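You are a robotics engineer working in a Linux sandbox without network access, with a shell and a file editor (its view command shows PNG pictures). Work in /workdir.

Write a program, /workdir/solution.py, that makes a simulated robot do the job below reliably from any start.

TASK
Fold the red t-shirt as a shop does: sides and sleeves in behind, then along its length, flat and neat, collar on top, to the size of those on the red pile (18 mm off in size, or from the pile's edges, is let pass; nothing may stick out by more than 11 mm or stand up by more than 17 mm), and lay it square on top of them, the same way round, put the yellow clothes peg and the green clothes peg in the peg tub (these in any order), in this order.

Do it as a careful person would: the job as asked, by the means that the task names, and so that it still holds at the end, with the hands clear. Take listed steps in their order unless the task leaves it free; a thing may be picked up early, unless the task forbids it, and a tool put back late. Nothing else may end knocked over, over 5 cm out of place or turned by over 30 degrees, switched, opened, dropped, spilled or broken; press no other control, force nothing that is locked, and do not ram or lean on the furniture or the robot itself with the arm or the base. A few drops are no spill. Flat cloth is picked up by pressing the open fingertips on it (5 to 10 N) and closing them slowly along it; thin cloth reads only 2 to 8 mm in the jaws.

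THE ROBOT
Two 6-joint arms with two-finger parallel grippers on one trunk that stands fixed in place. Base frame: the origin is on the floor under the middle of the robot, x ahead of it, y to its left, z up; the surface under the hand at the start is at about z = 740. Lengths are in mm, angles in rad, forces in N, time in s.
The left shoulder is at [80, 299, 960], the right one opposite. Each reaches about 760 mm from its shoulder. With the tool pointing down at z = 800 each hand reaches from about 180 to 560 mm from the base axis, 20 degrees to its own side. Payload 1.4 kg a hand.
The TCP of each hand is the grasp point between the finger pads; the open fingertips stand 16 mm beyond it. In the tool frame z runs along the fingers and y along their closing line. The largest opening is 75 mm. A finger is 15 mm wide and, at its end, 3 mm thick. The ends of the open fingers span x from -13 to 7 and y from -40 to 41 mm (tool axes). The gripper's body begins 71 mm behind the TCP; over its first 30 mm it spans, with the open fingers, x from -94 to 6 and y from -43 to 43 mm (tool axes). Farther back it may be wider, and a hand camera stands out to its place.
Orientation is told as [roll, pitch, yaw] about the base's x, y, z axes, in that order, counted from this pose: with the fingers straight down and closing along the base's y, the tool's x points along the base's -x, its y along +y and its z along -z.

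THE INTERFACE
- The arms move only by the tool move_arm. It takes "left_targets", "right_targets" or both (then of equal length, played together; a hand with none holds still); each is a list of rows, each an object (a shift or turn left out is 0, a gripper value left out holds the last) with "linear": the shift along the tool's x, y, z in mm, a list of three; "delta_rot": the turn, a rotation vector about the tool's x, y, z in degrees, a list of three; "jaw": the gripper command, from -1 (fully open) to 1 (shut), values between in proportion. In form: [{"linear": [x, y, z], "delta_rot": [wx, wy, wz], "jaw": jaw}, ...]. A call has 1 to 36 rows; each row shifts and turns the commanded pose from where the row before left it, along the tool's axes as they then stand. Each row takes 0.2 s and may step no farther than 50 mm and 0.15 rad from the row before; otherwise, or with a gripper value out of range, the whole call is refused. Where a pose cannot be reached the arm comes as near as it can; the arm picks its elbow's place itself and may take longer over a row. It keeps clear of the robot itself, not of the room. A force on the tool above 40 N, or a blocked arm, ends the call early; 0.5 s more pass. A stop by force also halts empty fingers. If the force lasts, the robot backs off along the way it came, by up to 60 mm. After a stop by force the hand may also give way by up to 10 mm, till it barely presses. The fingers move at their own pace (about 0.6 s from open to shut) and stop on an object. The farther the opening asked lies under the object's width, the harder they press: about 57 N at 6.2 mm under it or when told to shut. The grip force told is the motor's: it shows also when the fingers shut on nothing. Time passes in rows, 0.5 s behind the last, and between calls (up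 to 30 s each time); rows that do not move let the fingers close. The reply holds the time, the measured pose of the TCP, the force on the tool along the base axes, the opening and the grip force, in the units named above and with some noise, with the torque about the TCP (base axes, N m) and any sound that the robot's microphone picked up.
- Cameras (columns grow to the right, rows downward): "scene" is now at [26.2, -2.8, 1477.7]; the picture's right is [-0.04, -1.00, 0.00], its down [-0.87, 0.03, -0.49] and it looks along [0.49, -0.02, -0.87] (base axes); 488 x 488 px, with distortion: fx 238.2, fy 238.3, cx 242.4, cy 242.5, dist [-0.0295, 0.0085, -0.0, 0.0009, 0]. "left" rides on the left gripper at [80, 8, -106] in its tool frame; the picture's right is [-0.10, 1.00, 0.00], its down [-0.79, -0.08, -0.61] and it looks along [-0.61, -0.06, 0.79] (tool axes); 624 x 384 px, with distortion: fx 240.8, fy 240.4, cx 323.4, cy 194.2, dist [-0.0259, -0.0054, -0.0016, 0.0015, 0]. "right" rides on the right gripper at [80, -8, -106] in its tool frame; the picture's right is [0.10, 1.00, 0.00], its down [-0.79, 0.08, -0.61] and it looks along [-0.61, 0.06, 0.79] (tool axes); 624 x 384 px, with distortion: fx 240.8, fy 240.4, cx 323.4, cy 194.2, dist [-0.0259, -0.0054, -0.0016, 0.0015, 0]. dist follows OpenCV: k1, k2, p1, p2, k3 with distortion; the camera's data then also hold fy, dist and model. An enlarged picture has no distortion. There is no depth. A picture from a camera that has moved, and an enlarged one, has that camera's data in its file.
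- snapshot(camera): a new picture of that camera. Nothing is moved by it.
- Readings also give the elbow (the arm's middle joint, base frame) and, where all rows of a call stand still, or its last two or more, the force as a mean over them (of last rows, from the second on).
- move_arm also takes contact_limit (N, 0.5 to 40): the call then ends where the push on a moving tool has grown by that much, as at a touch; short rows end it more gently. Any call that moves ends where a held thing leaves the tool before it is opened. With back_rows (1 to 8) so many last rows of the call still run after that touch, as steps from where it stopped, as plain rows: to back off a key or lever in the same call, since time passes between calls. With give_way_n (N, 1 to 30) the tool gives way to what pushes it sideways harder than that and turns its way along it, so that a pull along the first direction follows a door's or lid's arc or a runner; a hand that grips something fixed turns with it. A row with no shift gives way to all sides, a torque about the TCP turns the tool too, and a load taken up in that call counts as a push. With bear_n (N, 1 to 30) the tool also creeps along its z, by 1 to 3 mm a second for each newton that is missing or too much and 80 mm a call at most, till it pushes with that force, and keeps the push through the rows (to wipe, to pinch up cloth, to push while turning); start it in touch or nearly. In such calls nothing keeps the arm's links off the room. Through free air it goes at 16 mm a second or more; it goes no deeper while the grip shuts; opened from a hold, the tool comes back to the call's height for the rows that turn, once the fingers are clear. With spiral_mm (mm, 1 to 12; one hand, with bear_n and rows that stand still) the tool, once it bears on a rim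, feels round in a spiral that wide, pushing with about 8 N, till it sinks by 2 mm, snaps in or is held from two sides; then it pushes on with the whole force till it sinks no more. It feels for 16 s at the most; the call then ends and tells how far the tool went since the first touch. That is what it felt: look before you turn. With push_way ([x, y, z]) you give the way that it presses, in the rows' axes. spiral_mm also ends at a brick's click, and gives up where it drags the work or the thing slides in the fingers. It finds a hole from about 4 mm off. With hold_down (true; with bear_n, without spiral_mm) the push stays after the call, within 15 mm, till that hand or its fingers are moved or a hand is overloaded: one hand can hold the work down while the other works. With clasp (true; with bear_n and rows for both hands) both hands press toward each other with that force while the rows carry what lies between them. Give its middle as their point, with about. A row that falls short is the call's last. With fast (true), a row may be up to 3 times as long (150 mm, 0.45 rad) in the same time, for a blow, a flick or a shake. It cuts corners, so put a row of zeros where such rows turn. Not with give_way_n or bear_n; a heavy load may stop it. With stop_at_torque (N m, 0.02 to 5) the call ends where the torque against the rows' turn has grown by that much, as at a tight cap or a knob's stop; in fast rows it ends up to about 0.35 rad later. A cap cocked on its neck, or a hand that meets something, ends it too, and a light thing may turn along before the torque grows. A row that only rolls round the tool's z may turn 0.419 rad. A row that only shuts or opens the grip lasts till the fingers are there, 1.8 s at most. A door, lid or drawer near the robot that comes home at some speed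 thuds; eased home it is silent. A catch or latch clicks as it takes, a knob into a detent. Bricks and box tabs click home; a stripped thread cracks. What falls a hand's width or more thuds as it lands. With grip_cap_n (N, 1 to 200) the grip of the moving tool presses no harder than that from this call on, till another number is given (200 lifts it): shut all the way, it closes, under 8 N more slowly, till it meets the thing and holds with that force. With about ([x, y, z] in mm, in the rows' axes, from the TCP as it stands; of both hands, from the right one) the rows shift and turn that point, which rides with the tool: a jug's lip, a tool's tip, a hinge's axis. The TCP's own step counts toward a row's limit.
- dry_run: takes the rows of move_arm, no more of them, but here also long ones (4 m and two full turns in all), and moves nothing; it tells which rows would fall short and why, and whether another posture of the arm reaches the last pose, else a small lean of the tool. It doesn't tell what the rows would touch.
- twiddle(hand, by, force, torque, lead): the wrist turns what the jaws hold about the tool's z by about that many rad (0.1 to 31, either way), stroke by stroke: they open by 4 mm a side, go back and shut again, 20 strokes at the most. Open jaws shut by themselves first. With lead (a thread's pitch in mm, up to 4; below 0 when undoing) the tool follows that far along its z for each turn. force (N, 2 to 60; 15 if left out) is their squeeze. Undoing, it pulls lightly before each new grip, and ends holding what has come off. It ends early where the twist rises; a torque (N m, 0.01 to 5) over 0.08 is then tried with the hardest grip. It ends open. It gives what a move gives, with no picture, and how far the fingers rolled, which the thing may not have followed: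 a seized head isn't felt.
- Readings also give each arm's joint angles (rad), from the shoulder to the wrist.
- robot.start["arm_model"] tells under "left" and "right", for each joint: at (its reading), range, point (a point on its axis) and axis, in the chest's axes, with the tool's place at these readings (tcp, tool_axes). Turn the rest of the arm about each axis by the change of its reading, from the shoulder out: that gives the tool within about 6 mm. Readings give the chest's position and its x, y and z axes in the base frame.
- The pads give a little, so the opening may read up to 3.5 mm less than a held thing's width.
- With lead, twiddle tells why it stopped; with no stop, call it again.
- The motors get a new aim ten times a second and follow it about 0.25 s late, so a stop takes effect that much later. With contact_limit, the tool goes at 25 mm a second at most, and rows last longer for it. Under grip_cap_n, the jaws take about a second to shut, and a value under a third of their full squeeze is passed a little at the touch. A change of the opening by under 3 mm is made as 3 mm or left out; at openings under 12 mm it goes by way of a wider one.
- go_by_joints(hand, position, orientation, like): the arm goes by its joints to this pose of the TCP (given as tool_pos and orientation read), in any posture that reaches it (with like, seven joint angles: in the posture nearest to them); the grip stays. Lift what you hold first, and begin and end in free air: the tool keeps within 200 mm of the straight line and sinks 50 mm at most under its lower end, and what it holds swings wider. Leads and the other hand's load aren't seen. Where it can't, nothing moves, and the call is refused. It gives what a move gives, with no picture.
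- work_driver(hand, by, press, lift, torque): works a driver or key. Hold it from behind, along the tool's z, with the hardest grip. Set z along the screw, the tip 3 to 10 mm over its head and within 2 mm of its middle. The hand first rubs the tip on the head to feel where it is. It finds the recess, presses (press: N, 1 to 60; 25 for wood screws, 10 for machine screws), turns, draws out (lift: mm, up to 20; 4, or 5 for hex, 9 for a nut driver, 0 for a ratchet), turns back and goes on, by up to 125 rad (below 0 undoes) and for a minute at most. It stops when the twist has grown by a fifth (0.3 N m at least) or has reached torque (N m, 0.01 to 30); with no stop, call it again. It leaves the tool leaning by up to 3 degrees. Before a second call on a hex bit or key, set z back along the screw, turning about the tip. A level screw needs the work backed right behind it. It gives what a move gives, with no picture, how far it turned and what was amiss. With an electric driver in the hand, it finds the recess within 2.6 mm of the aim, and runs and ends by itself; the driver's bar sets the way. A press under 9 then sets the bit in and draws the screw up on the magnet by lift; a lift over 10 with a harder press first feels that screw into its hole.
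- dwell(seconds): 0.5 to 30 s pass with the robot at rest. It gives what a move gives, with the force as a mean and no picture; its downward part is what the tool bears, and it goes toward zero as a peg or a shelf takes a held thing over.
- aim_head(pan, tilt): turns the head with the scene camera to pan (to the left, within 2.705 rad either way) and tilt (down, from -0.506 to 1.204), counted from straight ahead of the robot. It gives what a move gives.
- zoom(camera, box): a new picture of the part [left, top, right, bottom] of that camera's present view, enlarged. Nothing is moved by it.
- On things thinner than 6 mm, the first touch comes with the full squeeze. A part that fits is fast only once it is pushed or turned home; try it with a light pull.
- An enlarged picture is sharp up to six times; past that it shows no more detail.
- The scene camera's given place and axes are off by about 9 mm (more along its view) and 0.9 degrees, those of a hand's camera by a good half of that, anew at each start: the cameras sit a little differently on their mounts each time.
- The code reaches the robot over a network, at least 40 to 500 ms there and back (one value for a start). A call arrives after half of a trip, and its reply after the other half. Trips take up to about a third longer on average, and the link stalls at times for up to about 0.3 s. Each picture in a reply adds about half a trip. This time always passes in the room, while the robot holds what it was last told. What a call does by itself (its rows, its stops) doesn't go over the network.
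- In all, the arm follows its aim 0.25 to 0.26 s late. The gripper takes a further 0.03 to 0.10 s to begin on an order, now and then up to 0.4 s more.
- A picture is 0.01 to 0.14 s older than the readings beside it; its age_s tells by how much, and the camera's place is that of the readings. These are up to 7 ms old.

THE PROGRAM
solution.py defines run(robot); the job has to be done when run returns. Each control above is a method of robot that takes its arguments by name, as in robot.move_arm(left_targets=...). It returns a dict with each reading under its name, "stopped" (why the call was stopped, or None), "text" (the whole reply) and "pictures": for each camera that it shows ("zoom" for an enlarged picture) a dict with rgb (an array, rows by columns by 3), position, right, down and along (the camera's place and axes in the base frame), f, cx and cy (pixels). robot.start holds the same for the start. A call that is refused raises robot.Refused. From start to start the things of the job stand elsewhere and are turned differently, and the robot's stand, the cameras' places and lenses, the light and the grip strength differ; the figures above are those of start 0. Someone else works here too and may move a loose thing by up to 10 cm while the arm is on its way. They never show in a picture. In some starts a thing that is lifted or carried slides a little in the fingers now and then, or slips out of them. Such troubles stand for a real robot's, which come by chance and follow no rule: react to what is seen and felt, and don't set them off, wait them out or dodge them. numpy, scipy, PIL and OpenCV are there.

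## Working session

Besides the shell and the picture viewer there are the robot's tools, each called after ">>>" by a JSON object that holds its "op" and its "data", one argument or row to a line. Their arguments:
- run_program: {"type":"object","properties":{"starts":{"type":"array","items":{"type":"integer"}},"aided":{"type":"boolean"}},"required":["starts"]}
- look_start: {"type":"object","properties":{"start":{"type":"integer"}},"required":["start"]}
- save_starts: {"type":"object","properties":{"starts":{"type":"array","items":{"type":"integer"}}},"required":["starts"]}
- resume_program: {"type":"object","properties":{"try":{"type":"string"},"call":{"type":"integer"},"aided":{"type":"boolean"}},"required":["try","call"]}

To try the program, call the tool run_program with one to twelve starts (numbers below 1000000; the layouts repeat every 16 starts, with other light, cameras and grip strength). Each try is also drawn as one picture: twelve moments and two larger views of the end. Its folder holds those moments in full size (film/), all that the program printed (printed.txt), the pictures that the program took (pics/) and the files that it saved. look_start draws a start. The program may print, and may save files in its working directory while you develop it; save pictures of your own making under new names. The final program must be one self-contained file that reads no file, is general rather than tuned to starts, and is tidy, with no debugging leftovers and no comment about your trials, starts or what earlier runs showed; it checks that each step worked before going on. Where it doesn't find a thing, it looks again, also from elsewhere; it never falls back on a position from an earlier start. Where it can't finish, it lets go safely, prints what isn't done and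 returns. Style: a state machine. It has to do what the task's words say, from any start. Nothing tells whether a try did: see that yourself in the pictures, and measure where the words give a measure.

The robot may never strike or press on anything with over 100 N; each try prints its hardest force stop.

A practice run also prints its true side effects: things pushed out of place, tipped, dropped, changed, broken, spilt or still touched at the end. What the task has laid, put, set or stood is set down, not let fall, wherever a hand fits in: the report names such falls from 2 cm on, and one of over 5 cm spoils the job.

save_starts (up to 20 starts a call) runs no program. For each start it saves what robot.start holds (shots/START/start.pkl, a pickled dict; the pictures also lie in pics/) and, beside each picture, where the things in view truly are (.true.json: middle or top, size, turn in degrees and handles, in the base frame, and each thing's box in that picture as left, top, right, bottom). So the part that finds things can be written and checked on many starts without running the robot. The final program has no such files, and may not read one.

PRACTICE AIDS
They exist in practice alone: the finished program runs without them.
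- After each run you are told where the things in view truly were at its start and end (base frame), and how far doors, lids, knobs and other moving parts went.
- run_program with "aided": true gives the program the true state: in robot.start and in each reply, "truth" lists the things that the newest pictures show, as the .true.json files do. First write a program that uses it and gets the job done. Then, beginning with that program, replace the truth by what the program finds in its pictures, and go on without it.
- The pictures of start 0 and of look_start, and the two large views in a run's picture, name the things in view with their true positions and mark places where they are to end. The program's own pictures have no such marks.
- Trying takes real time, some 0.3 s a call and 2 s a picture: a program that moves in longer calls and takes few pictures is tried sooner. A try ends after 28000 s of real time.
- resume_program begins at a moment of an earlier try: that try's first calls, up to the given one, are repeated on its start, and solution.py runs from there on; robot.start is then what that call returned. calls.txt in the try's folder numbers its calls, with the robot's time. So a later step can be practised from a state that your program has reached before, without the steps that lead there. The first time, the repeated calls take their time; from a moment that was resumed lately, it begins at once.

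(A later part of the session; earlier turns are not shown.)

```bash
cd /workdir/dev; wc -l f*.py; cat f4_job.py
```

```text
  722 f1_core.py
  231 f2_see.py
  357 f3_hands.py
  433 f4_job.py
   26 fake.py
   29 fin.py
 1798 total


# ---------------------------------------------------------------- the job

PARK = {"left": (np.array([290.0, 230, 930]), attitude(-0.2)), "right": (np.array([230.0, -540, 930]), attitude(-0.9))}
COLLAR_PART = 243.0     # from the collar to the cross fold
RIDGE = 44.0            # of the cloth on each side of the cross fold, this much stands between the fingers
INSIDE = 48.0           # the cross fold is pinched this far from the edges
INWARD = 0.3            # fingers tipped toward each other by this much keep the hanging sides folded
CREEP = 0.018           # on a pile that is pushed, a shirt creeps ahead by this share of the way
FETCH_FORCE = 13.0
UNDONE = {"shirt": "the shirt is not folded and laid on the pile", "pile": "the pile is not back in its place",
          **{colour: f"the {colour} peg is not in the tub" for colour in PEGS}}


class Job:
    """The steps of the job. Each raises Trouble if it finds that it has not worked."""

    def __init__(self, robot):
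        self.body = Body(robot)
        self.eyes = Eyes(self.body)
        self.left, self.right = self.body.arms["left"], self.body.arms["right"]
        self.shirt = self.home = self.pile = self.tub = self.lane = self.strip = self.load = None
        self.fold = self.hold = None
        self.pegs, self.push_height = {}, PUSH_HEIGHT
        self.undone = {"shirt", *PEGS}

    # ------------------------------------------------------------ looking

    def park(self, sides=SIDES):
        self.body.travel({side: PARK[side] for side in sides})

    def gather(self):
        """Draws in a hand that stands far out to its side, so that it does not sweep the room on its way to the table."""
        for (side, arm), sign in zip(self.body.arms.items(), SIGNS):
            (point, tool), parked = arm.goal(), arm.outward(PARK[side][0])
            if sign * (arm.outward(point) - parked) > 0.6:
                for angle in (arm.outward(point), parked):
                    self.body.travel({side: (at(arm.base + 180 * heading(angle), TABLE + 220), tool)})

    def views(self, side, spots, depth, margin):
        """The scene camera's view of some spots, then a hand camera's from over each, with the scene's between."""
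        for spot in spots:
            yield self.eyes.close_up(spots, margin)
            try:
                yield self.eyes.look_at(side, at(spot, TABLE + 20), depth)
            except Barred:
                continue

    def seek(self, name, find, views):
        for view in views:
            found = find(view)
            seen(name, view, found)  # DEV
            if found is not None:
                return found
        raise Trouble(f"the {name} is not to be seen")

    def left_views(self):
        side = 240 if self.tub is None else max(240, self.tub.origin[1] + 40)
        if self.left.goal()[0][2] < TABLE + 130:
            yield self.eyes.hand_view("left")
        yield from self.views("left", [(300, 200), (480, 190), (260, 90), (330, side), (560, 80)], 380, 190)

    def see_tub(self):
        self.tub = self.seek("tub", find_tub, self.left_views())

    def see_peg(self, colour):
        self.pegs[colour] = self.seek(colour + " peg", lambda view: find_peg(view, colour), self.left_views())

    def pile_views(self, middle):
        return self.views("right", middle + np.array([[0, 0], [-70, 0], [70, 40]]), 400, 150)

    def see_pile(self, middle):
        """Finds the pile near a point: by its own top shirt, or by the print of the shirt laid on it."""
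        def find(view):
            if self.load:
                return find_loaded_pile(view, self.load, Frame(middle, self.pile.angle))
            return find_pile(view, self.strip.frame if self.strip else self.shirt)

        self.park()
        self.pile = self.seek("pile", find, self.pile_views(middle))

    # ------------------------------------------------------------ getting ready

    def calibrate(self):
        """Finds the spread shirt, and on it how the arms and the cameras truly stand."""
        body, eyes = self.body, self.eyes
        self.gather()
        self.park()
        aims = ((-0.3, 1.0), (-0.1, 1.1), (-0.5, 0.9))
        shirt = self.seek("spread shirt", find_flat_shirt, (eyes.aim(*aim) for aim in aims))
        overview, middle, shots = eyes.close_up(shirt.world(SHIRT)), shirt.origin[1], []
        for side, corners in (("right", ((320, max(middle - 250, -480)), (600, 0))),
                              ("left", ((310, -190), (540, min(middle + 330, 170))))):
            arm = body.arms[side]
            for pose in survey_poses(arm, shirt, *corners, 12):
                try:
                    body.travel({side: pose}, {side: OPEN})
                except Barred:
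                    continue
                shots.append((side, arm.joints, eyes.hand_picture(side)))
            self.park([side])
            eyes.fit_mount(side, [picture for hand, _, picture in shots if hand == side])
        self.shirt, misfits = eyes.fit_arms(shots, shirt)
        log('misfit', misfits, 'shirt', self.shirt.origin, np.degrees(self.shirt.angle))  # DEV
        if np.median(misfits) > 9:
            raise Trouble("the hands' pictures of the shirt do not agree")
        eyes.fit_scene(overview, self.shirt)
        eyes.scene()

    def survey(self):
        """Finds the pile and the tub, and picks a lane for the folding that lies on the table and in both hands' reach."""
        edge = find_table_edge(self.eyes.whole, self.shirt)
        self.see_pile(self.shirt.world([170, -400]))
        self.home = self.pile
        self.see_tub()
        hem = np.clip(max(edge + 4, self.shirt.origin[0] - 45), 205, 264)
        left_edge = min(np.interp(hem, [250, 264], [17, -8]), rim(self.tub, TUB)[:, 1].min() - 30)
        slant = (hem - 205) / 500
        self.lane = Frame((hem, left_edge - STRIP_WIDTH / 2 + 200 * slant), -slant)

    def clear_lane(self):
        """Sets aside any peg that lies in the lane."""
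        def gap(peg):
            return room(self.lane.place(Frame((245, 0), 0)), (510, STRIP_WIDTH), rim(peg, PEG))

        for colour in PEGS:
            self.see_peg(colour)
        for colour in PEGS:
            if gap(self.pegs[colour]) > 16:
                continue
            others = np.vstack([rim(self.tub, TUB)] + [rim(self.pegs[c], PEG) for c in PEGS if c != colour])
            nearest = np.clip(self.shirt.origin[0], 235, 268) + 45
            spots = [Frame(xy, 0) for xy in product(np.arange(nearest, 420, 10),
                                                    self.tub.origin[1] + np.arange(-100, 135, 10))]
            spot = max(spots, key=lambda s: min(gap(s) - 10, room(s, (90, 50), others), 25)
                       - 0.02 * distance(s, self.pegs[colour]))
            self.move_peg(colour, lambda _: spot, TABLE)
            if gap(self.pegs[colour]) < 10:
                raise Trouble(f"the {colour} peg still lies in the way")

    # ------------------------------------------------------------ the shirt

    def take_shirt(self):
        """Pinches the line of the left fold: the left hand at the hem, the right hand at the shoulder."""
        body, left, right = self.body, self.left, self.right
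        self.park()
        shirt, share = fit_pattern(self.eyes.close_up(self.shirt.world(SHIRT), 110), Outline([SHIRT]), self.shirt, 120)
        log('shirt again', self.shirt.local(shirt.origin), np.degrees(shirt.angle - self.shirt.angle), share)  # DEV
        if share > 0.5 and distance(shirt, self.shirt) > 8:
            self.shirt = shirt
        shirt, top, us = self.shirt, np.array([450, STRIP_WIDTH / 2]), np.arange(13, 46, 4.0)
        hem = us[pinch_up(body, "left", [shirt.world([u, top[1]]) for u in us], shirt.angle, 0.9)]
        ridge = left.goal()[1].T @ at(heading(shirt.angle), 0)
        point = at(np.maximum(left.goal()[0][:2] + [3, 0], [215, -np.inf]), CLOTH + 30)
        body.glide({"left": (point, attitude(self.shirt.angle, -0.3, -0.7))})
        for _ in range(4):
            pull = next(d for d in range(400) if right.range_to(shirt.world(top - [d, 0])) < 632)
            if not pull:
                break
            point, shirt = self.draw_nearer(point, shirt, top, pull + 12)
        shoulder = shirt.world(top)
        for lean in (-0.9, -1.05, None):
            try:
                pinch_up(body, "right", [shoulder], 0.7 * right.outward(shoulder) + 0.3 * shirt.angle)
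                break
            except Barred:
                if lean is None:
                    raise
                body.glide({"left": (left.goal()[0] + [0, 12, 0], attitude(self.shirt.angle, -0.3, lean))})
        self.fold = SideFold(body, self.lane, (hem, top[0]), ridge)

    def draw_nearer(self, point, shirt, top, pull):
        """Draws the shirt by its hem, back and then up, and looks where its shoulder has come to."""
        heights = np.arange(330.0)
        hanging = np.sqrt(heights ** 2 + 340 * heights)
        gains = hanging - 170 * np.arcsinh(hanging / 170)
        back = min(pull, point[0] - 215)
        height = np.interp(np.interp(point[2] - CLOTH, heights, gains) + pull - back, gains, heights)
        point = at(point[:2] - [back, 0], CLOTH + height)
        self.body.glide({"left": (point, attitude(self.shirt.angle, -0.3, -0.7))})
        guess = shirt.place(Frame((-pull, 0), 0))
        outward = self.right.outward(guess.world(top))
        self.body.travel({"right": (at(guess.world(top) - 100 * heading(outward - 0.1), CLOTH + 130),
                                    attitude(outward - 0.2, 0.2))})
        corner = Outline([SHIRT], lambda u, v: (u > 300) & (v > 50))
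        shirt, share = fit_pattern(self.eyes.hand_view("right"), corner, guess, 70, 0.4)
        log('upper', point, guess.world(top), shirt.world(top), np.degrees(shirt.angle), share)  # DEV
        return point, shirt if share > 0.3 else guess

    def fold_sides(self):
        """Hangs the shirt from the left fold and lays it down to and fro, so that both sides come to lie behind."""
        fold = self.fold
        fold.sweep(fold.hang, 15, (0, 0, -0.7), (0.3, 0.5, 0))
        fold.sweep(fold.lay_side, 20, (0, -0.1, -0.95), (0.15, 0.5, 0))
        fold.sweep(fold.lay_front, 13, (0, -0.4, -0.3), (0.3, 0.55, -0.2), straight=0)
        withdraw(self.body, SIDES)
        self.see_strip()

    def see_strip(self):
        self.park()
        view = self.eyes.close_up(self.lane.world(rectangle(500, 260) + [250, 0]))
        self.strip = strip = Strip(view, self.lane, self.pile)
        seen('strip', view, strip.frame); log('strip widths', strip.widths, 'length', strip.length, strip.collar, 'edges', strip.edges(245))  # DEV
        if strip.length < 440 or strip.widths.min() < 160 or strip.widths.max() > 250:
            raise Trouble("the sides of the shirt did not fold in")

    def fetch_pile(self):
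        """Slides the pile up beside the shirt, where both hands reach over it."""
        outline = self.strip.frame.world(self.strip.outline)
        goal = Frame((max(335, self.shirt.origin[0] + 55), 0), max(self.strip.frame.angle, 0) + 0.05)
        beside = goal.local(outline)
        goal = goal.place(Frame((0, beside[np.abs(beside[:, 0]) < 140, 1].min() - PILE[1] / 2 - 14), 0))
        if "pile" not in self.undone:
            self.see_pile(self.pile.origin)
            self.home = self.pile
            self.undone.add("pile")
        for attempt in range(5):
            off = goal.relate(self.pile)
            log('pile off', off.origin, np.degrees(off.angle))  # DEV
            if attempt and abs(off.origin[0]) < 10 and -12 < off.origin[1] < 10 and abs(off.angle) < 0.07:
                return
            aim = goal.place(Frame((0, -min(4, distance(goal, self.pile) / 40)), 0))
            slide(self.body, self.pile, aim, PILE_TOP, FETCH_FORCE)
            self.see_pile(aim.origin)
        if distance(goal, self.pile) > 30:
            raise Trouble("the pile does not come beside the shirt")

    def take_middle(self):
        """Pinches up all layers across the middle of the strip; the first pinch only raises the ridge."""
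        body, frame, u = self.body, self.strip.frame, self.strip.collar - COLLAR_PART
        edges = self.strip.edges(u)
        half = max(np.ptp(edges) / 2 - INSIDE, 48)
        line = frame.place(Frame((u, edges.mean()), 0))
        poses = {side: (at(line.world([0, sign * half]), CLOTH + 5), attitude(line.angle - sign * np.pi / 2, 0.5))
                 for side, sign in zip(SIDES, SIGNS)}
        body.travel({s: (poses[s][0] + at(25 * sign * line.axes[1], 90), poses[s][1]) for s, sign in zip(SIDES, SIGNS)})
        for attempt, force in enumerate((8, 10, 10)):
            pinch(body, poses, 66, force)
            log('grip widths', [arm.width for arm in body.arms.values()])  # DEV
            if attempt and all(arm.holds(5.7 if attempt == 1 else 4.5) for arm in body.arms.values()):
                self.hold = Hold(body, line)
                return
            body.grip(SIDES, 66)
        raise Trouble("the pinch does not take all layers of the shirt")

    def lay_on_pile(self):
        """Lifts the strip by its middle, so that it doubles, and lays it on the pile from the collar end on."""
        creep = CREEP * self.pile.local(self.home.origin)
        hold, pile, hang = self.hold, self.pile.place(Frame(-creep, 0.03)), COLLAR_PART - RIDGE
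        line, collar = Frame(hold.knot[:2], hold.knot[3]), PILE[0] / 2 + 14

        def over_lane(u, height, trail, inward):
            return [*line.world([u, 0]), TABLE + height, line.angle, trail, inward * INWARD]

        def over_pile(back, height, trail, inward):
            return [*pile.world([collar - back * hang, 0]), PILE_TOP + height * hang, pile.angle, trail, inward * INWARD]

        back = max(-200, 245 - line.origin[0])
        hold.move([over_lane(-40, 90, 0.1, 0.3), over_lane(back + 60, 130, 0.2, 0.5), over_lane(back, 130, 0.3, 0.5)], 24)
        hold.move([over_lane(back + 90, 235, 0.2, 1), over_lane(back + 110, 281, 0.2, 1)], 24)
        shot(self, 'c2')  # DEV
        hold.move([over_pile(0.08, 1.17, 0.3, 1), over_pile(-0.07, 1.15, 0.3, 1)], 22)
        shot(self, 'c3')  # DEV
        hold.move([over_pile(*knot) for knot in ((-0.04, 1.0, 0.3, 1), (0.26, 0.885, 0.3, 1), (0.61, 0.6, 0.35, 0.8),
                                                 (0.91, 0.25, 0.35, 0.3), (1.04, 0.05, 0.35, 0))], 16)
        hold.release()

    def check_shirt(self):
        """Measures the folded shirt against the pile."""
        self.park()
        pile = self.pile
        self.load = self.seek("shirt's print", lambda view: find_load(view, pile), self.pile_views(pile.origin))
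        view = self.eyes.close_up(pile.world(rectangle(*PILE)), 50)
        seen('load', view, pile)  # DEV
        outline = pile.local(cloth_outline(view, PILE_TOP + 8))
        log('packet', outline.min(axis=0), outline.max(axis=0), np.ptp(outline, axis=0), 'print', self.load.points.mean(axis=0))  # DEV
        if ((np.abs(outline).max(axis=0) > np.divide(PILE, 2) + 25).any()
                or np.abs(self.load.points.mean(axis=0) - PILE_PRINT).max() > 28):
            raise Trouble("the shirt does not lie square on the pile")
        self.undone.discard("shirt")

    def return_pile(self):
        """Pushes the pile, with the shirt on it, back to where it stood."""
        self.see_pile(self.pile.origin)
        for _ in range(12):
            log('home off', self.home.relate(self.pile).origin, np.degrees(self.home.relate(self.pile).angle))  # DEV
            if distance(self.home, self.pile) < 20:
                break
            try:
                self.pile = shove(self.body, self.pile, self.home, self.push_height)
            except Barred:
                log('shove barred')  # DEV
                break
            except Trouble:
                self.push_height += 3
                raise
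            self.see_pile(self.pile.origin)
        if distance(self.home, self.pile) > 38 or abs(self.home.relate(self.pile).angle) > 0.4:
            raise Trouble("the pile is not back in its place")
        self.undone.discard("pile")

    # ------------------------------------------------------------ the pegs

    def take_peg(self, colour, goal, level):
        """Grips a peg, after a last look from just above it, and lifts it. Returns the hand's attitude on it."""
        body, arm = self.body, self.left
        for attempt in range(6):
            peg = self.pegs[colour]
            point, tool = peg_grip(body, peg, TUB_FLOOR if room(self.tub, TUB, peg.origin) < 0 else TABLE, goal, level)
            above = point + PEG_LIFT * UP, tool
            if attempt and np.less(stride(arm.goal(), above), (14, 0.25)).all():
                break
            body.travel({"left": above}, {"left": 48})
            self.see_peg(colour)
        else:
            raise Trouble(f"the {colour} peg does not stay in view")
        log('peg pose', point, np.degrees(facing(tool)), tool[:, 2] * 100)  # DEV
        body.follow({"left": [(point + height * UP, tool) for height in (60, 45, 30, 18, 8, 0)]})
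        err(body, "left")  # DEV
        body.grip(["left"], 0, grip_cap_n=PEG_GRIP)
        body.follow({"left": [(point + share * PEG_LIFT * UP, tool) for share in fractions(4)]})
        if not arm.holds(10):
            raise Trouble(f"the {colour} peg is not in the fingers")
        return unspun(tool)

    def move_peg(self, colour, find_goal, level):
        """Carries a peg low to a goal and sets it down there. find_goal is told whether to look afresh."""
        body, arm, goal = self.body, self.left, find_goal(False)
        grip = self.take_peg(colour, goal, level)
        for attempt in range(5):
            pose = peg_rest(arm, goal, level + 2, grip)[1]
            if pose is None:
                raise Trouble(f"the place for the {colour} peg is out of reach")
            point, tool = pose
            above = at(point, TABLE + 2 + PEG_LIFT), tool
            if attempt and np.less(stride(arm.goal(), above), (12, 0.15)).all():
                break
            body.travel({"left": above})
            goal = find_goal(True)
            if not arm.holds(10):
                raise Trouble(f"the {colour} peg slipped out of the fingers")
        else:
            raise Trouble(f"the place for the {colour} peg does not stay in view")
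        point = point + PEG[0] / 2 * abs((tool @ grip.T)[2, 0]) * UP
        body.follow({"left": [(point + share * (above[0] - point), tool) for share in (0.85, 0.66, 0.48, 0.3, 0.14, 0)]})
        err(body, "left")  # DEV
        body.grip(["left"], arm.width + 13, grip_cap_n=200)
        body.follow({"left": [(point + height * UP, tool) for height in (12, 30, 55, 85)]})
        self.see_peg(colour)

    def in_tub(self, colour):
        return bool((np.abs(self.tub.local(rim(self.pegs[colour], PEG))) < np.divide(TUB, 2) + 4).all())

    def berth(self, colour, afresh):
        """The place for a peg along one side of the tub: the side that the other peg leaves free."""
        if afresh:
            self.see_tub()
        other = next(self.pegs[c] for c in PEGS if c != colour)
        away = other.origin if room(self.tub, TUB, other.origin) < 0 else self.left.base
        return self.tub.place(Frame((0, -np.copysign(16, self.tub.local(away)[1])), 0))

    def put_pegs(self):
        """Puts pegs in the tub till both are seen to lie there."""
        self.park()
        for moves in range(len(PEGS) + 1):
            self.see_tub()
            for colour in PEGS:
                self.see_peg(colour)
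            outside = [colour for colour in PEGS if not self.in_tub(colour)]
            self.undone = self.undone.difference(PEGS).union(outside)
            if not outside:
                return
            if moves < len(PEGS):
                self.move_peg(outside[0], partial(self.berth, outside[0]), TUB_FLOOR)
        raise Trouble("a peg does not lie in the tub")

    # ------------------------------------------------------------ ending

    def let_go(self):
        """Sets down what the hands hold, opens them and takes them clear."""
        def ground(point, tool):
            lowest = min(0, ((HAND_PARTS[:, :3] - TIP) @ tool[2] - HAND_PARTS[:, 3] - 15).min())
            for frame, size, level in ((self.pile, np.add(PILE, 40), PILE_TOP + 12), (self.tub, np.add(TUB, 20), TUB_RIM)):
                if frame is not None and room(frame, size, point) < 0:
                    return level - lowest
            return TABLE + 6 - lowest

        def shift(sides, height):
            goals = {side: self.body.arms[side].goal() for side in sides}
            if goals:
                self.body.glide({s: (at(point, height(point, tool)), tool) for s, (point, tool) in goals.items()})

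        self.body.wait(0.6)
        holding = [side for side, arm in self.body.arms.items() if arm.holds()]
        for step in (lambda: shift(holding, ground), lambda: self.body.grip(SIDES, 45, grip_cap_n=200),
                     lambda: shift(SIDES, lambda point, _: max(point[2], TABLE + 150)),
                     lambda: self.park(["left"]), lambda: self.park(["right"])):
            try:
                step()
            except (Trouble, self.body.robot.Refused):
                continue


# state: (tries, the state that follows, the state to go on with when all tries have failed)
STATES = {
    "calibrate": (2, "survey", None),
    "survey": (2, "clear_lane", None),
    "clear_lane": (3, "take_shirt", "take_shirt"),
    "take_shirt": (2, "fold_sides", "put_pegs"),
    "fold_sides": (1, "fetch_pile", "put_pegs"),
    "fetch_pile": (2, "take_middle", "return_pile"),
    "take_middle": (2, "lay_on_pile", "return_pile"),
    "lay_on_pile": (1, "check_shirt", "check_shirt"),
    "check_shirt": (1, "return_pile", "return_pile"),
    "return_pile": (3, "put_pegs", "put_pegs"),
    "put_pegs": (7, None, None),
}


def run(robot):
    job, state, failures = Job(robot), "calibrate", 0
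    while state:
        tries, following, fallback = STATES[state]
        try:
            getattr(job, state)()
            state, failures = following, 0
        except (Trouble, robot.Refused) as trouble:
            print(f"{state}: {str(trouble)[:200]}")
            job.let_go()
            state, failures = (state, failures + 1) if failures + 1 < tries else (fallback, 0)
    job.let_go()
    print("Not done: " + "; ".join(UNDONE[part] for part in sorted(job.undone)) + "." if job.undone else "Done.")
```

```bash
cd /workdir; grep -n -B22 -A8 "===== put_pegs" runs/044_start197/log.txt | head -80; cat runs/044_start197/printed.txt | tail -5; for d in runs/044_*; do echo $d; grep -E "TOP|REL" $d/log.txt; done
```

```text
118-right at [722.9 -47.8 755.5] err [-1.8 -0.2  2.4] w 2.5 tool z [ 84.4   3.6 -53.6]
119-  #135 t=177.9 move_arm 1  l:w21.6 F[1.9, 0.0, 0.2] r:w21.6 F[0.8, 0.4, 1.4]  
120-  #136 t=177.9 dry_run 7    left hand would fall short: row 3 (row 3: the arm would meet the other arm; short by 14.0 mm and 0.0 rad; another posture of the arm reaches the last pose)
121-TROUBLE fold_sides left hand would fall short: row 3 (row 3: the arm would meet the other arm; short by 14.0 mm and 0.0 rad; another posture of the arm reaches the last pose)
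122-ion.py", line 1040, in withdraw
123-    body.follow(paths)
124-    ~~~~~~~~~~~^^^^^^^
125-  File "solution.py", line 392, in follow
126-    return self.run(tracks, widths, **options)
127-           ~~~~~~~~^^^^^^^^^^^^^^^^^^^^^^^^^^^
128-  File "solution.py", line 384, in run
129-    reply = self.send(commands, {s: list(w) + [w[-1]] * 2 for s, w in (widths or {}).items()}, **options)
130-  File "solution.py", line 361, in send
131-    raise Barred(verdict)
132-<run_path>.Barred: left hand would fall short: row 3 (row 3: the arm would meet the other arm; short by 14.0 mm and 0.0 rad; another posture of the arm reaches the last pose)
133-
134-  #137 t=177.9 snapshot  {'camera': 'scene'}   
135-  #138 t=179.8 dwell  {'seconds': 0.6} l:w21.6 F[1.2, -1.1, -0.2] r:w21.6 F[1.2, -0.6, 2.2]  
136-  #139 t=180.9 move_arm 1 {'grip_cap_n': 200} l:w44.5 F[1.5, -1.0, -0.9] r:w44.5 F[-1.4, 0.3, 2.1]  
137-  #141 t=183.8 move_arm 8  l:w44.7 F[-0.7, -0.8, 1.1] r:w44.5 F[1.2, 0.8, 0.9]  
138-  #143 t=186.5 move_arm 9  l:w44.7 F[-1.5, -0.1, -1.0]  
139-  #145 t=192.1 move_arm 23  r:w44.5 F[-0.4, -1.1, -0.5]  
140:===== put_pegs 145 192.1 wall 31257
141-  #147 t=193.7 move_arm 3  l:w44.7 F[1.0, 0.0, -0.4] r:w44.5 F[-0.7, 0.0, 0.7]  
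142-  #148 t=193.7 zoom  {'camera': 'scene', 'box': [51, 192, 270, 410]}   
143-seen v08_tub scene [552.2  87.2] 90.0 ERR [0.2 0.8] -0.2
144-  #149 t=193.7 zoom  {'camera': 'scene', 'box': [51, 192, 270, 410]}   
145-seen v09_green_peg scene [406.5  46.8] -1.4 ERR [-0.9  0.1] 0.4
146-  #150 t=193.7 zoom  {'camera': 'scene', 'box': [51, 192, 270, 410]}   
147-seen v10_yellow_peg scene [351.6 166.4] 66.9 ERR [-1.  -2.1] -0.3
148-  #153 t=198.4 move_arm 9  l:w47.6 F[-2.2, 1.0, -0.9]  
--
181-  #180 t=230.6 move_arm 1 {'grip_cap_n': 28.0} l:w0.4 F[-2.0, 0.2, 0.1]  
182-  #182 t=232.7 move_arm 6  l:w0.4 F[-0.8, -0.1, 0.4]  
183-TROUBLE put_pegs the yellow peg is not in the fingers
184-(most recent call last):
185-  File "solution.py", line 1839, in run
186-    mark(job, state); getattr(job, state)()
187-                      ~~~~~~~~~~~~~~~~~~~^^
188-  File "solution.py", line 1685, in put_pegs
189-    self.move_peg(outside[0], partial(self.berth, outside[0]), TUB_FLOOR)
190-    ~~~~~~~~~~~~~^^^^^^^^^^^^^^^^^^^^^^^^^^^^^^^^^^^^^^^^^^^^^^^^^^^^^^^^
191-  File "solution.py", line 1640, in move_peg
192-    grip = self.take_peg(colour, goal, level)
193-  File "solution.py", line 1634, in take_peg
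194-    raise Trouble(f"the {colour} peg is not in the fingers")
195-<run_path>.Trouble: the yellow peg is not in the fingers
196-
197-  #183 t=232.7 snapshot  {'camera': 'scene'}   
198-  #184 t=234.4 dwell  {'seconds': 0.6} l:w0.4 F[-0.6, -0.4, 0.1] r:w44.5 F[0.3, 0.9, 0.0]  
199-  #185 t=235.8 move_arm 1 {'grip_cap_n': 200} l:w44.7 F[0.8, 0.3, 1.0] r:w44.5 F[0.3, -0.2, 0.4]  
200-  #187 t=237.7 move_arm 5  l:w44.7 F[0.0, -0.5, 0.9] r:w44.5 F[-0.9, 1.0, -0.6]  
201-  #189 t=241.7 move_arm 15  l:w44.7 F[0.2, -0.3, 0.7]  
202-  #191 t=243.3 move_arm 3  r:w44.5 F[-1.4, 0.8, -0.7]  
203:===== put_pegs 191 243.3 wall 31346
204-  #193 t=244.8 move_arm 3  l:w44.7 F[-0.2, -0.4, 0.0] r:w44.5 F[-1.3, 1.3, -0.8]  
205-  #194 t=244.8 zoom  {'camera': 'scene', 'box': [51, 192, 270, 410]}   
206-seen v18_tub scene [552.2  87.2] 90.0 ERR [ 0.2 -0.2] -0.2
207-  #195 t=244.8 zoom  {'camera': 'scene', 'box': [51, 192, 270, 410]}   
208-seen v19_green_peg scene [571.5  85.8] 87.7 ERR [-1.5  8. ] -0.5
209-  #196 t=244.8 zoom  {'camera': 'scene', 'box': [51, 192, 270, 410]}   
210-seen v20_yellow_peg scene [311.3 136.8] 64.9 ERR [-1.1 -0.5] -0.3
211-  #199 t=251.0 move_arm 15  l:w47.6 F[-1.6, 0.6, 0.3]  
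fold_sides: left hand would fall short: row 3 (row 3: the arm would meet the other arm; short by 14.0 mm and 0.0 rad; another posture of the arm reaches the last 
put_pegs: the yellow peg is not in the fingers
t 281.9 undone ['shirt']
runs/044_start185
TOP laid 816.0
REL laid centre [-12, 2, 794] corners [[107, -96, 792], [105, 108, 784], [-113, 109, 806], [-112, -105, 811]] own [[92, 43, 785], [84, -37, 791], [32, 16, 787], [33, -30, 801]] neck [105, 17, 785]
TOP end 817.0
REL end centre [-11, -1, 794] corners [[108, -100, 791], [106, 106, 785], [-112, 105, 807], [-112, -109, 811]] own [[92, 40, 785], [84, -40, 791], [32, 13, 786], [34, -34, 801]] neck [105, 14, 784]
runs/044_start188
TOP laid 821.0
REL laid centre [-5, 16, 794] corners [[112, -78, 786], [103, 120, 788], [-106, 111, 798], [-116, -81, 797]] own [[89, 37, 789], [113, -23, 787], [25, 89, 791], [32, -30, 801]] neck [107, 12, 788]
TOP end 820.0
REL end centre [-4, 15, 794] corners [[102, 118, 786], [-104, 109, 797], [-115, -83, 795], [113, -80, 786]] own [[90, 35, 789], [114, -25, 787], [27, 87, 792], [33, -32, 801]] neck [109, 9, 788]
runs/044_start195
TOP laid 818.0
REL laid centre [-14, 5, 793] corners [[91, -115, 803], [101, 109, 797], [-113, 109, 812], [-128, -94, 803]] own [[107, 68, 787], [94, -50, 790], [41, 29, 787], [27, -27, 794]] neck [106, 5, 783]
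TOP end 819.0
REL end centre [-14, -7, 793] corners [[90, -128, 798], [101, 98, 797], [-113, 98, 813], [-129, -105, 802]] own [[107, 55, 787], [93, -62, 790], [41, 18, 787], [26, -39, 794]] neck [107, -7, 783]
runs/044_start196
TOP laid 822.0
REL laid centre [-10, 5, 795] corners [[96, -101, 800], [99, 118, 797], [-116, 100, 796], [-106, -102, 811]] own [[99, 55, 783], [93, -42, 786], [20, 23, 792], [32, -20, 796]] neck [109, 19, 786]
TOP end 822.0
REL end centre [-10, 2, 795] corners [[97, -102, 801], [97, 115, 792], [-117, 97, 796], [-105, -105, 811]] own [[98, 55, 783], [95, -44, 786], [19, 20, 793], [32, -22, 796]] neck [109, 17, 784]
runs/044_start197
runs/044_start198
TOP laid 817.0
REL laid centre [-9, 5, 794] corners [[101, -107, 787], [107, 106, 793], [-111, 108, 802], [-120, -96, 797]] own [[80, 34, 787], [99, -25, 788], [36, 30, 792], [38, -15, 800]] neck [105, 10, 783]
TOP end 818.0
REL end centre [-10, -10, 794] corners [[102, -118, 784], [105, 93, 793], [-111, 94, 803], [-120, -111, 797]] own [[79, 20, 786], [98, -38, 788], [36, 16, 792], [39, -28, 799]] neck [105, -3, 783]
runs/044_start204
TOP laid 817.0
REL laid centre [-7, 5, 795] corners [[113, -84, 798], [99, 107, 785], [-103, 103, 802], [-115, -93, 796]] own [[123, 59, 798], [106, -51, 787], [34, 53, 799], [30, -41, 802]] neck [106, 8, 784]
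TOP end 817.0
REL end centre [-6, 3, 795] corners [[102, 102, 792], [-104, 100, 801], [-113, -96, 795], [115, -85, 798]] own [[122, 58, 797], [106, -52, 786], [33, 51, 799], [30, -43, 802]] neck [106, 7, 784]
runs/044_start213
runs/044_start214
TOP laid 816.0
REL laid centre [-12, 2, 793] corners [[99, -107, 782], [103, 109, 799], [-118, 105, 796], [-120, -95, 797]] own [[94, 42, 791], [100, -35, 789], [31, 20, 797], [35, -21, 792]] neck [100, 9, 784]
TOP end 816.0
REL end centre [-11, -2, 793] corners [[100, -109, 781], [101, 106, 799], [-118, 100, 797], [-119, -100, 796]] own [[94, 37, 791], [100, -38, 789], [31, 16, 797], [35, -26, 792]] neck [100, 6, 784]
runs/044_start229
runs/044_start245
runs/044_start261
```

```bash
cd /workdir/dev; cat f3_hands.py; cat o_lane.py
```

```text
# ---------------------------------------------------------------- pinching, holding and sliding

PINCH_FORCE = 7.0
# A ridge of the shirt's front and back reads more than this in the jaws; at the open hem the front may come alone.
RIDGE_THICKNESS = {"left": 2.65, "right": 2.45}

STRIP_WIDTH = 208.0      # between the two side folds
TAUT = 14.0              # the hands are told to stand this much farther apart than their grips
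HANG_SLOPE = 0.07        # the hand at the shoulder is held higher, for the sleeve
SIDE_WAY = np.array([[262, 416], [148, 341], [0, 225.0]])   # to the left of the turning point, and over the table
FRONT_WAY = 227.0        # from the turning point back to the left fold
FRONT_DIPS = (28, 14)    # of the left and the right hand on that way
TURN_AT = STRIP_WIDTH / 2 - 7 - FRONT_WAY
SHIRT_SWING, STRIP_SWING = 5, 4   # the rows that one swing takes, of the hanging shirt and of the doubled strip
SPREAD = 3.0             # at the cross fold each hand pulls outward by this much
COMB = 18.0              # the opening fingers stroke the ridge over by this much

PUSH_FORCE, PUSH_HEIGHT, PUSH_LEAN, STROKE = 1.3, 15.0, 0.35, 100.0
PILE_SIDES = ((128, -0.1), (104, -0.075), (128, 0), (104, 0.075))   # how far each is from the middle, and off square
PILE_GYRATION, TURNING_RADIUS = 115.0, 500.0
ANGLE_WEIGHT = 70.0      # the distance that counts as much as a turn of one rad

PEG_GRIP, PEG_LIFT = 28.0, 76.0
TUB_TILT = 0.28          # a hand that is tipped farther than this meets the tub's rim


def pinch_poses(arm, spots, yaw, pitch=0.0, z=CLOTH, skew=0.6):
    """Poses for a pinch that the arm's reach and the base plate allow, those nearest to a wanted one first.

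    spots holds places on the table, the better ones first; each pose comes with the index of its place.
    """
    choices = np.array(list(product(range(len(spots)), np.arange(-skew, skew + 0.01, 0.1), np.arange(-0.5, 0.88, 0.05))))
    for index, turned, tip in choices[np.argsort(np.sum(((choices - [0, 0, pitch]) / [3, 0.3, 0.35]) ** 2, axis=1))]:
        point, tool = at(spots[int(index)], z + 7 * abs(np.sin(tip))), attitude(yaw + turned, tip)
        q = arm.solve((point + 35 * UP, tool))
        q = q if q is None else arm.solve((point + at(6 * heading(arm.outward(point)), 0), tool))
        if q is not None:
            push = arm.give(q, -1.15 * PINCH_FORCE * UP)
            if arm.clears_plate(q + push + arm.friction(q) * np.clip(push / 0.003, -1, 1)):
                yield int(index), (point, tool)


def pinch(body, poses, opening, force):
    """Presses the open fingertips on the cloth, closes them along it and lifts a little."""
    body.travel({s: (point + 35 * UP, tool) for s, (point, tool) in poses.items()}, dict.fromkeys(poses, opening))
    for s, (p, t) in poses.items(): log('pinch', s, p, np.degrees(facing(t)))  # DEV
    heights = [24, 14, 7, 2] + [0] * 11
    forces = force * np.r_[0, 0, 0, 0, 0.3, 0.6, np.linspace(0.85, 1.15, 9)]
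    widths = np.r_[[opening] * 6, np.linspace(opening, 0, 7), 0, 0]
    tracks = {}
    for side, (point, tool) in poses.items():
        arm = body.arms[side]
        angles = [arm.reach((point + height * UP, tool), 0.3) for height in heights]
        tracks[side] = [q + arm.give(q, -push * UP) for q, push in zip(angles, forces)]
    body.run(tracks, dict.fromkeys(poses, widths), settle=False)
    for s in poses: log('closed', s, body.arms[s].pose()[0] - poses[s][0], body.arms[s].width, body.arms[s].force)  # DEV
    body.follow({s: [(point + height * UP, tool) for height in (0, 8, 16)] for s, (point, tool) in poses.items()})


def pinch_up(body, side, spots, yaw, skew=0.6):
    """Pinches up flat cloth at the first of some spots that the hand can get at, and returns that spot's index."""
    arm, misses = body.arms[side], 0
    for index, pose in islice(pinch_poses(arm, spots, yaw, skew=skew), 14):
        try:
            pinch(body, {side: pose}, 38 + 8 * misses, PINCH_FORCE + misses)
        except Barred:
            continue
        if arm.holds(RIDGE_THICKNESS[side] if misses < 2 else 1):
            return index
        body.grip([side], 38)
        misses += 1
        if misses == 3:
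            raise Trouble(f"the {side} hand's pinch takes no cloth")
    raise Barred(f"the {side} hand cannot get at the shirt")


def withdraw(body, sides, opening=22.0):
    """Opens the fingers and draws them back along themselves."""
    body.grip(sides, opening)
    paths = {}
    for side in sides:
        point, tool = body.arms[side].goal()
        paths[side] = [(point - tool[:, 2] * back + rise * UP, tool)
                       for back, rise in ((10, 0), (22, 2), (30, 15), (30, 45), (30, 75))]
    body.follow(paths)


def carry(body, paths):
    """Takes the cloth along paths with both hands, and checks that they still have it."""
    body.follow(paths)
    err(body, *SIDES)  # DEV
    if not all(arm.holds() for arm in body.arms.values()):
        raise Trouble("the shirt slipped out of a hand")


class SideFold:
    """Both hands' grips on the line of the left fold, and the ways that they take it.

    grips holds the u of the two grips; ridge is the line's direction in the left hand's axes.
    A way gives, for a fraction of it, the line's middle, its direction and its length.
    """

    def __init__(self, body, lane, grips, ridge):
        self.body, self.lane, self.ridge = body, lane, ridge
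        self.middle, self.span, self.along = np.mean(grips), np.ptp(grips), at(heading(lane.angle), 0)
        self.ends = [body.arms[side].goal()[0] for side in SIDES]
        self.tools = {side: arm.goal()[1] for side, arm in body.arms.items()}

    def over(self, out, height):
        """A place over the lane, so far to the left of where the hands turn back."""
        return at(self.lane.world([self.middle, TURN_AT + out]), TABLE + height)

    def hang(self, t):
        """Up, till the shirt hangs free."""
        line, centre, early = self.ends[1] - self.ends[0], np.mean(self.ends, axis=0), min(1, 2 * t)
        direction = at(heading(bearing(line) + t * wrap(self.lane.angle - bearing(line))),
                       (1 - early) * line[2] / self.span + early * HANG_SLOPE)
        return (centre + (self.over(*SIDE_WAY[0]) - centre) * [t, t, min(1, 1.3 * t)], direction,
                np.interp(t, [0, 1], [np.linalg.norm(line), self.span + TAUT]))

    def lay_side(self, t):
        """Down to the right, so that the right sleeve and side come to lie face down."""
        marks = np.r_[0, np.cumsum(np.linalg.norm(np.diff(SIDE_WAY, axis=0), axis=1))]
        out, height = (np.interp(t * marks[-1], marks, column) for column in SIDE_WAY.T)
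        return self.over(out, height), self.along + np.interp(height, [290, 395], [0, HANG_SLOPE]) * UP, self.span + TAUT

    def lay_front(self, t):
        """Back to the left, which lays the front over them. The way dips, so that the left side trails in under it."""
        height = np.interp(t, [0, 1], [SIDE_WAY[-1, 1], 13]) + 10 * np.sin(np.pi * t)
        left, right = np.multiply(FRONT_DIPS, np.interp(t, [0.3, 0.68, 1], [0, 1, 0]))
        return (self.over(t * FRONT_WAY, height - (left + right) / 2), self.along + (left - right) / self.span * UP,
                self.span + np.interp(t, [0.8, 1], [TAUT, 5]))

    def sweep(self, way, count, left, right, straight=1.0):
        """Goes along a way while the hands turn to two attitudes (yaw from the lane's, pitch and lean).

        The left hand is turned from its attitude so that the ridge in it stays straight, less so if that is barred.
        """
        tools = {side: attitude(self.lane.angle + yaw, *tips) for side, (yaw, *tips) in zip(SIDES, (left, right))}
        bend = straight * cross(tools["left"] @ self.ridge, self.along)
        lines = []
        for t in np.linspace(0, 1, count + 1):
            centre, direction, length = way(t)
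            lines.append([*centre, *(length / 2 * unit(direction)), t])
        for change in (bend, bend / 2, 0 * bend, -0.2 * self.along):
            ends = dict(tools, left=turn(change) @ tools["left"])
            paths = {side: [] for side in SIDES}
            for line in steadied(lines[0], lines[1:], SHIRT_SWING):
                for side, sign in zip(SIDES, SIGNS):
                    paths[side].append((line[:3] - sign * line[3:6], swing(self.tools[side], ends[side], line[6])))
            try:
                carry(self.body, paths)
            except Barred:
                log('barred', change * 100)  # DEV
                continue
            self.tools = ends
            return
        raise Barred("the hands cannot take the shirt along the lane")


class Hold:
    """Both hands' grips on a line across the shirt; the frame lies in the middle of that line.

    A knot is the frame's x, y, z and angle, and how far the fingers tip toward the collar and toward each other.
    """

    def __init__(self, body, frame):
        goals = {side: arm.goal() for side, arm in body.arms.items()}
        self.body = body
        self.grips = {s: frame.local(goals[s][0]) + [0, sign * SPREAD] for s, sign in zip(SIDES, SIGNS)}
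        self.tools = {s: spun(goals[s][1], -frame.angle) for s in SIDES}
        self.knot = [*frame.origin, np.mean([goals[s][0][2] for s in SIDES]), frame.angle, 0, 0]

    def move(self, knots, step):
        """Goes through knots; where an arm is barred, the fingers trail less."""
        rows = steadied(self.knot, resample([self.knot, *knots], step), STRIP_SWING)
        for ease in (0, 0.15, 0.3):
            paths = {s: [] for s in SIDES}
            for x, y, z, angle, trail, inward in rows:
                for s, sign in zip(SIDES, SIGNS):
                    tool = spun(tipped(self.tools[s], [trail - ease, -sign * inward]), angle)
                    paths[s].append((at(Frame((x, y), angle).world(self.grips[s]), z), tool))
            try:
                carry(self.body, paths)
            except Barred:
                log('barred', ease)  # DEV
                continue
            self.knot = knots[-1]
            return
        raise Barred("the hands cannot carry the shirt there")

    def release(self):
        """Opens the fingers, strokes the ridge over with them and takes them off the fold sideways."""
        way = np.array([[0, 0, 0], [0.15, 0, 0], [0.35, 0, 1], [0.6, 0, 3], [0.85, 4, 6], [1, 12, 9], [1, 24, 13],
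                        [1, 34, 22], [1, 42, 45], [1, 42, 80]])
        frame, goals = Frame((0, 0), self.knot[3]), {side: arm.goal() for side, arm in self.body.arms.items()}
        for stroke in (COMB, COMB / 2, 0):
            paths = {s: [(goals[s][0] + at(frame.world([-share * stroke, sign * out]), rise), goals[s][1])
                         for share, out, rise in way] for s, sign in zip(SIDES, SIGNS)}
            try:
                self.body.follow(paths, dict.fromkeys(SIDES, [30] * len(way)))
            except Barred:
                log('barred comb', stroke)  # DEV
                continue
            return
        raise Barred("the hands cannot leave the fold")


def slide(body, start, end, z, force):
    """Presses the right hand's open fingertips on a stack and slides it from one frame to another.

    The soft arm is commanded ahead by the pull that this takes; where it still falls short, it pulls harder.
    """
    arm = body.arms["right"]
    farthest = max(start, end, key=lambda frame: arm.range_to(frame.origin))
    short = max(0, arm.range_to(farthest.origin) - 560)
    grip = farthest.local(farthest.origin - short * heading(arm.outward(farthest.origin)))
    knots = np.array([[*frame.world(grip), z, frame.angle] for frame in (start, end)])
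    yaw = np.average([arm.outward(knot) - knot[3] for knot in knots],
                     weights=[max(arm.range_to(knot) - 450, 20) for knot in knots])
    way, pull = unit(knots[1, :2] - knots[0, :2]), 0.3 * (force + 3.5)
    knots[1, :2] += 4 * way

    def pose(knot):
        return knot[:3], attitude(yaw + knot[3], np.clip((arm.range_to(knot) - 470) / 230, 0, 0.6))

    def pressed(pose, pull=0.0):
        q = arm.reach(pose, 0.5)
        return q + arm.give(q, at(pull * way, -force))

    def above(pose, heights):
        return [arm.reach((pose[0] + height * UP, pose[1]), 0.5) for height in heights]

    first = pose(knots[0])
    body.travel({"right": (first[0] + 70 * UP, first[1])}, {"right": 70})
    body.run({"right": above(first, (40, 20, 8)) + [pressed(first)] * 2}, settle=False)
    astray = (arm.pose()[0] - first[0])[:2]
    goal = knots[1, :2] + astray
    log('pressed', arm.pose()[0] - first[0], arm.force)  # DEV
    knots[1, :2] += astray / 2
    path = [pressed(pose(knot), pull) for knot in resample(knots, 16)]
    body.run({"right": [pressed(first, share * pull) for share in (0.4, 0.8)] + path}, settle=False)
    for _ in range(3):
        miss = (goal - arm.pose()[0][:2]) @ way
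        log('drag miss', goal - arm.pose()[0][:2], round(pull, 1), arm.force)  # DEV
        if miss < 5:
            break
        pull += min(miss, 12) / 9
        body.run({"right": [pressed(pose(knots[1]), pull)] * 2}, settle=False)
    log('drag end', goal - arm.pose()[0][:2], arm.force)  # DEV
    body.run({"right": [pressed(arm.pose())] + above(arm.pose(), (0, 10, 30, 70))})


class Push:
    """A stroke that takes the pile toward a frame; quarter counts the push's direction from the pile's u.

    The pile goes straight ahead of the fingers, so it is steered in a gentle curve, for as far as the arm can follow.
    """

    def __init__(self, arm, start, end, quarter, height):
        depth, slant = PILE_SIDES[quarter]
        self.turned, self.height = quarter * np.pi / 2 + slant, height
        first, wanted = Frame(start.origin, start.angle + self.turned), wrap(end.angle - start.angle)
        ahead, aside = Frame(first.origin, first.angle + wanted / 2).local(end.origin)
        length = max(ahead - 0.1 * abs(aside), 1)
        off, most, t = bearing(first.local(end.origin)), length / TURNING_RADIUS, np.linspace(0, 1, int(length / 15) + 2)
        spins = np.clip(wanted + np.linspace(-0.3, 0.3, 13), -most, most)
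        swerves = np.clip((off - spins / 2) * np.pi ** 2 / 2, np.abs(spins) - most, most - np.abs(spins))
        best = np.argmin(np.hypot(length * (off - spins / 2 - swerves * 2 / np.pi ** 2), ANGLE_WEIGHT * (spins - wanted)))
        angles = (first.angle + spins[best] * t + swerves[best] * np.sin(np.pi * t) / np.pi)[t * length < STROKE + 7]
        steps = heading((angles[1:] + angles[:-1]) / 2).T * length * t[1]
        self.frames = [Frame(*place) for place in zip(np.cumsum([first.origin, *steps], axis=0), angles)]
        self.touch = np.array([-depth, -np.diff(angles).mean() / (length * t[1]) * PILE_GYRATION ** 2])
        side = np.copysign(1, wrap(arm.outward(first.world(self.touch)) - first.angle))
        self.hand = attitude(side * np.pi / 2, 0, -side * PUSH_LEAN)
        solved = (arm.solve(self.pose(index), 0.2) for index in range(len(self.frames)))
        self.track = list(takewhile(lambda q: q is not None, solved))

    def pose(self, index, gap=0.0, rise=0.0):
        """The hand's pose at a step of the way, or one drawn back and up from that."""
        frame = self.frames[index]
        return at(frame.world(self.touch - [gap, 0]), TABLE + self.height + rise), spun(self.hand, frame.angle)

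    def pile(self, index):
        return Frame(self.frames[index].origin, self.frames[index].angle - self.turned)


def shove(body, start, end, height):
    """Pushes the pile one stroke toward a frame, with the right hand's shut fingers set low against one of its sides.

    Returns where the pile should then be.
    """
    arm = body.arms["right"]
    for quarter in (3, 1, 0, 2):
        push = Push(arm, start, end, quarter, height)
        last = len(push.track) - 1
        if last < 2:
            continue
        pressed = [q + arm.give(q, at(PUSH_FORCE * frame.axes[0], 0)) for q, frame in zip(push.track, push.frames)]
        try:
            body.travel({"right": push.pose(0, 32, 120)}, {"right": 0})
            body.follow({"right": [push.pose(0, 32, rise) for rise in (85, 56, 34, 19, 9, 4)]}, yield_by=0.3)
            log('shove', start.origin, round(np.degrees(start.angle), 1), 'turned', round(np.degrees(push.turned)), last, len(push.frames) - 1, 'offset', round(push.touch[1]), 'to', push.pile(last).origin, round(np.degrees(push.pile(last).angle), 1)); err(body, "right")  # DEV
            body.run({"right": [arm.reach(push.pose(0, *back), 0.3) for back in ((23, 3), (15, 2), (7, 1))] + pressed})
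        except Barred:
            log('barred')  # DEV
            body.travel({"right": (at(arm.goal()[0], TABLE + 135), arm.goal()[1])})
            continue
        short = (push.pose(last)[0] - arm.pose()[0])[:2] @ push.frames[last].axes[0]
        log('shoved', arm.pose()[0] - push.pose(last)[0], arm.force, np.degrees(turn_vector(arm.pose()[1] @ push.pose(last)[1].T)))  # DEV
        body.follow({"right": [push.pose(last, *back) for back in ((8, 2), (22, 7), (32, 25), (32, 70), (32, 120))]})
        if short > 25:
            raise Trouble("the fingers stuck on the way")
        return push.pile(last)
    raise Barred("the hand cannot get at the pile's side")


def peg_poses(arm, frame, z, grip):
    """The poses for holding a peg that lies at a frame on the level z, each after how awkward it is.

    grip is the hand's attitude on a peg that lies along x.
    """
    for yaw in (frame.angle, frame.angle + np.pi):
        twist = abs(wrap(yaw - arm.outward(frame.origin)))
        point, tool = at(frame.origin, z + 6 * abs(grip[2, 0])), spun(grip, yaw)
        q = arm.solve((point - [8, 0, 2], tool), 0.55) if twist < 2.0 else None
        if q is not None and arm.solve((point + PEG_LIFT * UP, arm.pose(q)[1]), 0.3) is not None:
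            pose = point, arm.pose(q)[1]
            yield stride((point, tool), pose)[1] + 0.05 * twist + 0.03 * stride(arm.goal(), pose)[1], pose


def unspun(tool):
    return spun(tool, -facing(tool)[0])


def peg_rest(arm, goal, level, grip):
    """How awkward it is to set a peg down at a goal, and the pose for that or None."""
    eased = upright(grip, TUB_TILT)
    cost, pose = min(peg_poses(arm, goal, level, eased), key=lambda option: option[0], default=(9, None))
    return cost + np.linalg.norm(turn_vector(grip.T @ eased)), pose


def peg_grip(body, peg, z, goal, level):
    """The pose in which the left hand best takes a peg on the level z, to set it down at a goal."""
    arm, options, barred = body.arms["left"], [], []
    for pitch, lean in product(np.arange(-0.5, 0.51, 0.125), (0, -0.25, 0.25)):
        for cost, pose in peg_poses(arm, peg, z, attitude(0, pitch, lean)):
            cost = 0.3 * abs(pitch) + 2 * (abs(lean) + cost) + peg_rest(arm, goal, level, unspun(pose[1]))[0]
            options.append((cost, pose))
    for _, (point, tool) in sorted(options, key=lambda option: option[0]):
        if all(stride((point, tool), other)[1] > 0.1 for other in barred):
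            if body.allows("left", (point + PEG_LIFT * UP, tool), (point - [5, 0, 5], tool)):
                return point, tool
            barred.append((point, tool))
    raise Barred("the hand cannot get at the peg")

def setup(job): log('VARIANT', job.lay)
STATES['return_pile'] = (3, None, None)
def top(job, name):
    t = job.body.robot.seen.get('red t-shirt'); log('TOP', name, t and t['top_z'])
    P = job.body.robot.piles.get(True)
    if t and P:
        F = Frame(P['centre'], np.radians(P['yaw'] + 90)); f = lambda p: np.r_[F.local(np.array(p)), p[2]].round().astype(int).tolist()
        log('REL', name, 'centre', f(t['centre']), 'corners', [f(p) for p in t['corners']], 'own', [f(p) for p in t['own_corners']], 'neck', f(t['neck']))
        G = true_frame(job, P, 90); log('PILE', name, [*G.origin.round(1).tolist(), round(G.angle, 4)], 'seen', job.pile.origin, job.pile.angle)
def side(job, name):
    try:
        yaw = job.pile.angle - np.pi / 2
        job.body.travel({'left': (at(job.pile.world([0, 190]), 850), attitude(yaw + 0.15, 1.15))})
        save_view(name, job.eyes.hand_view('left'))
    except Barred as e: log('side barred', e)
_check = Job.check_shirt
def check_shirt(job):
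    try: _check(job)
    finally:
        top(job, 'laid'); side(job, 'side1'); job.park(['left'])
Job.check_shirt = check_shirt
def after(job, state):
    if state == 'return_pile':
        v = job.eyes.look_at('right', at(job.pile.origin, 790), 260); save_view('close', v); top(job, 'end')
```

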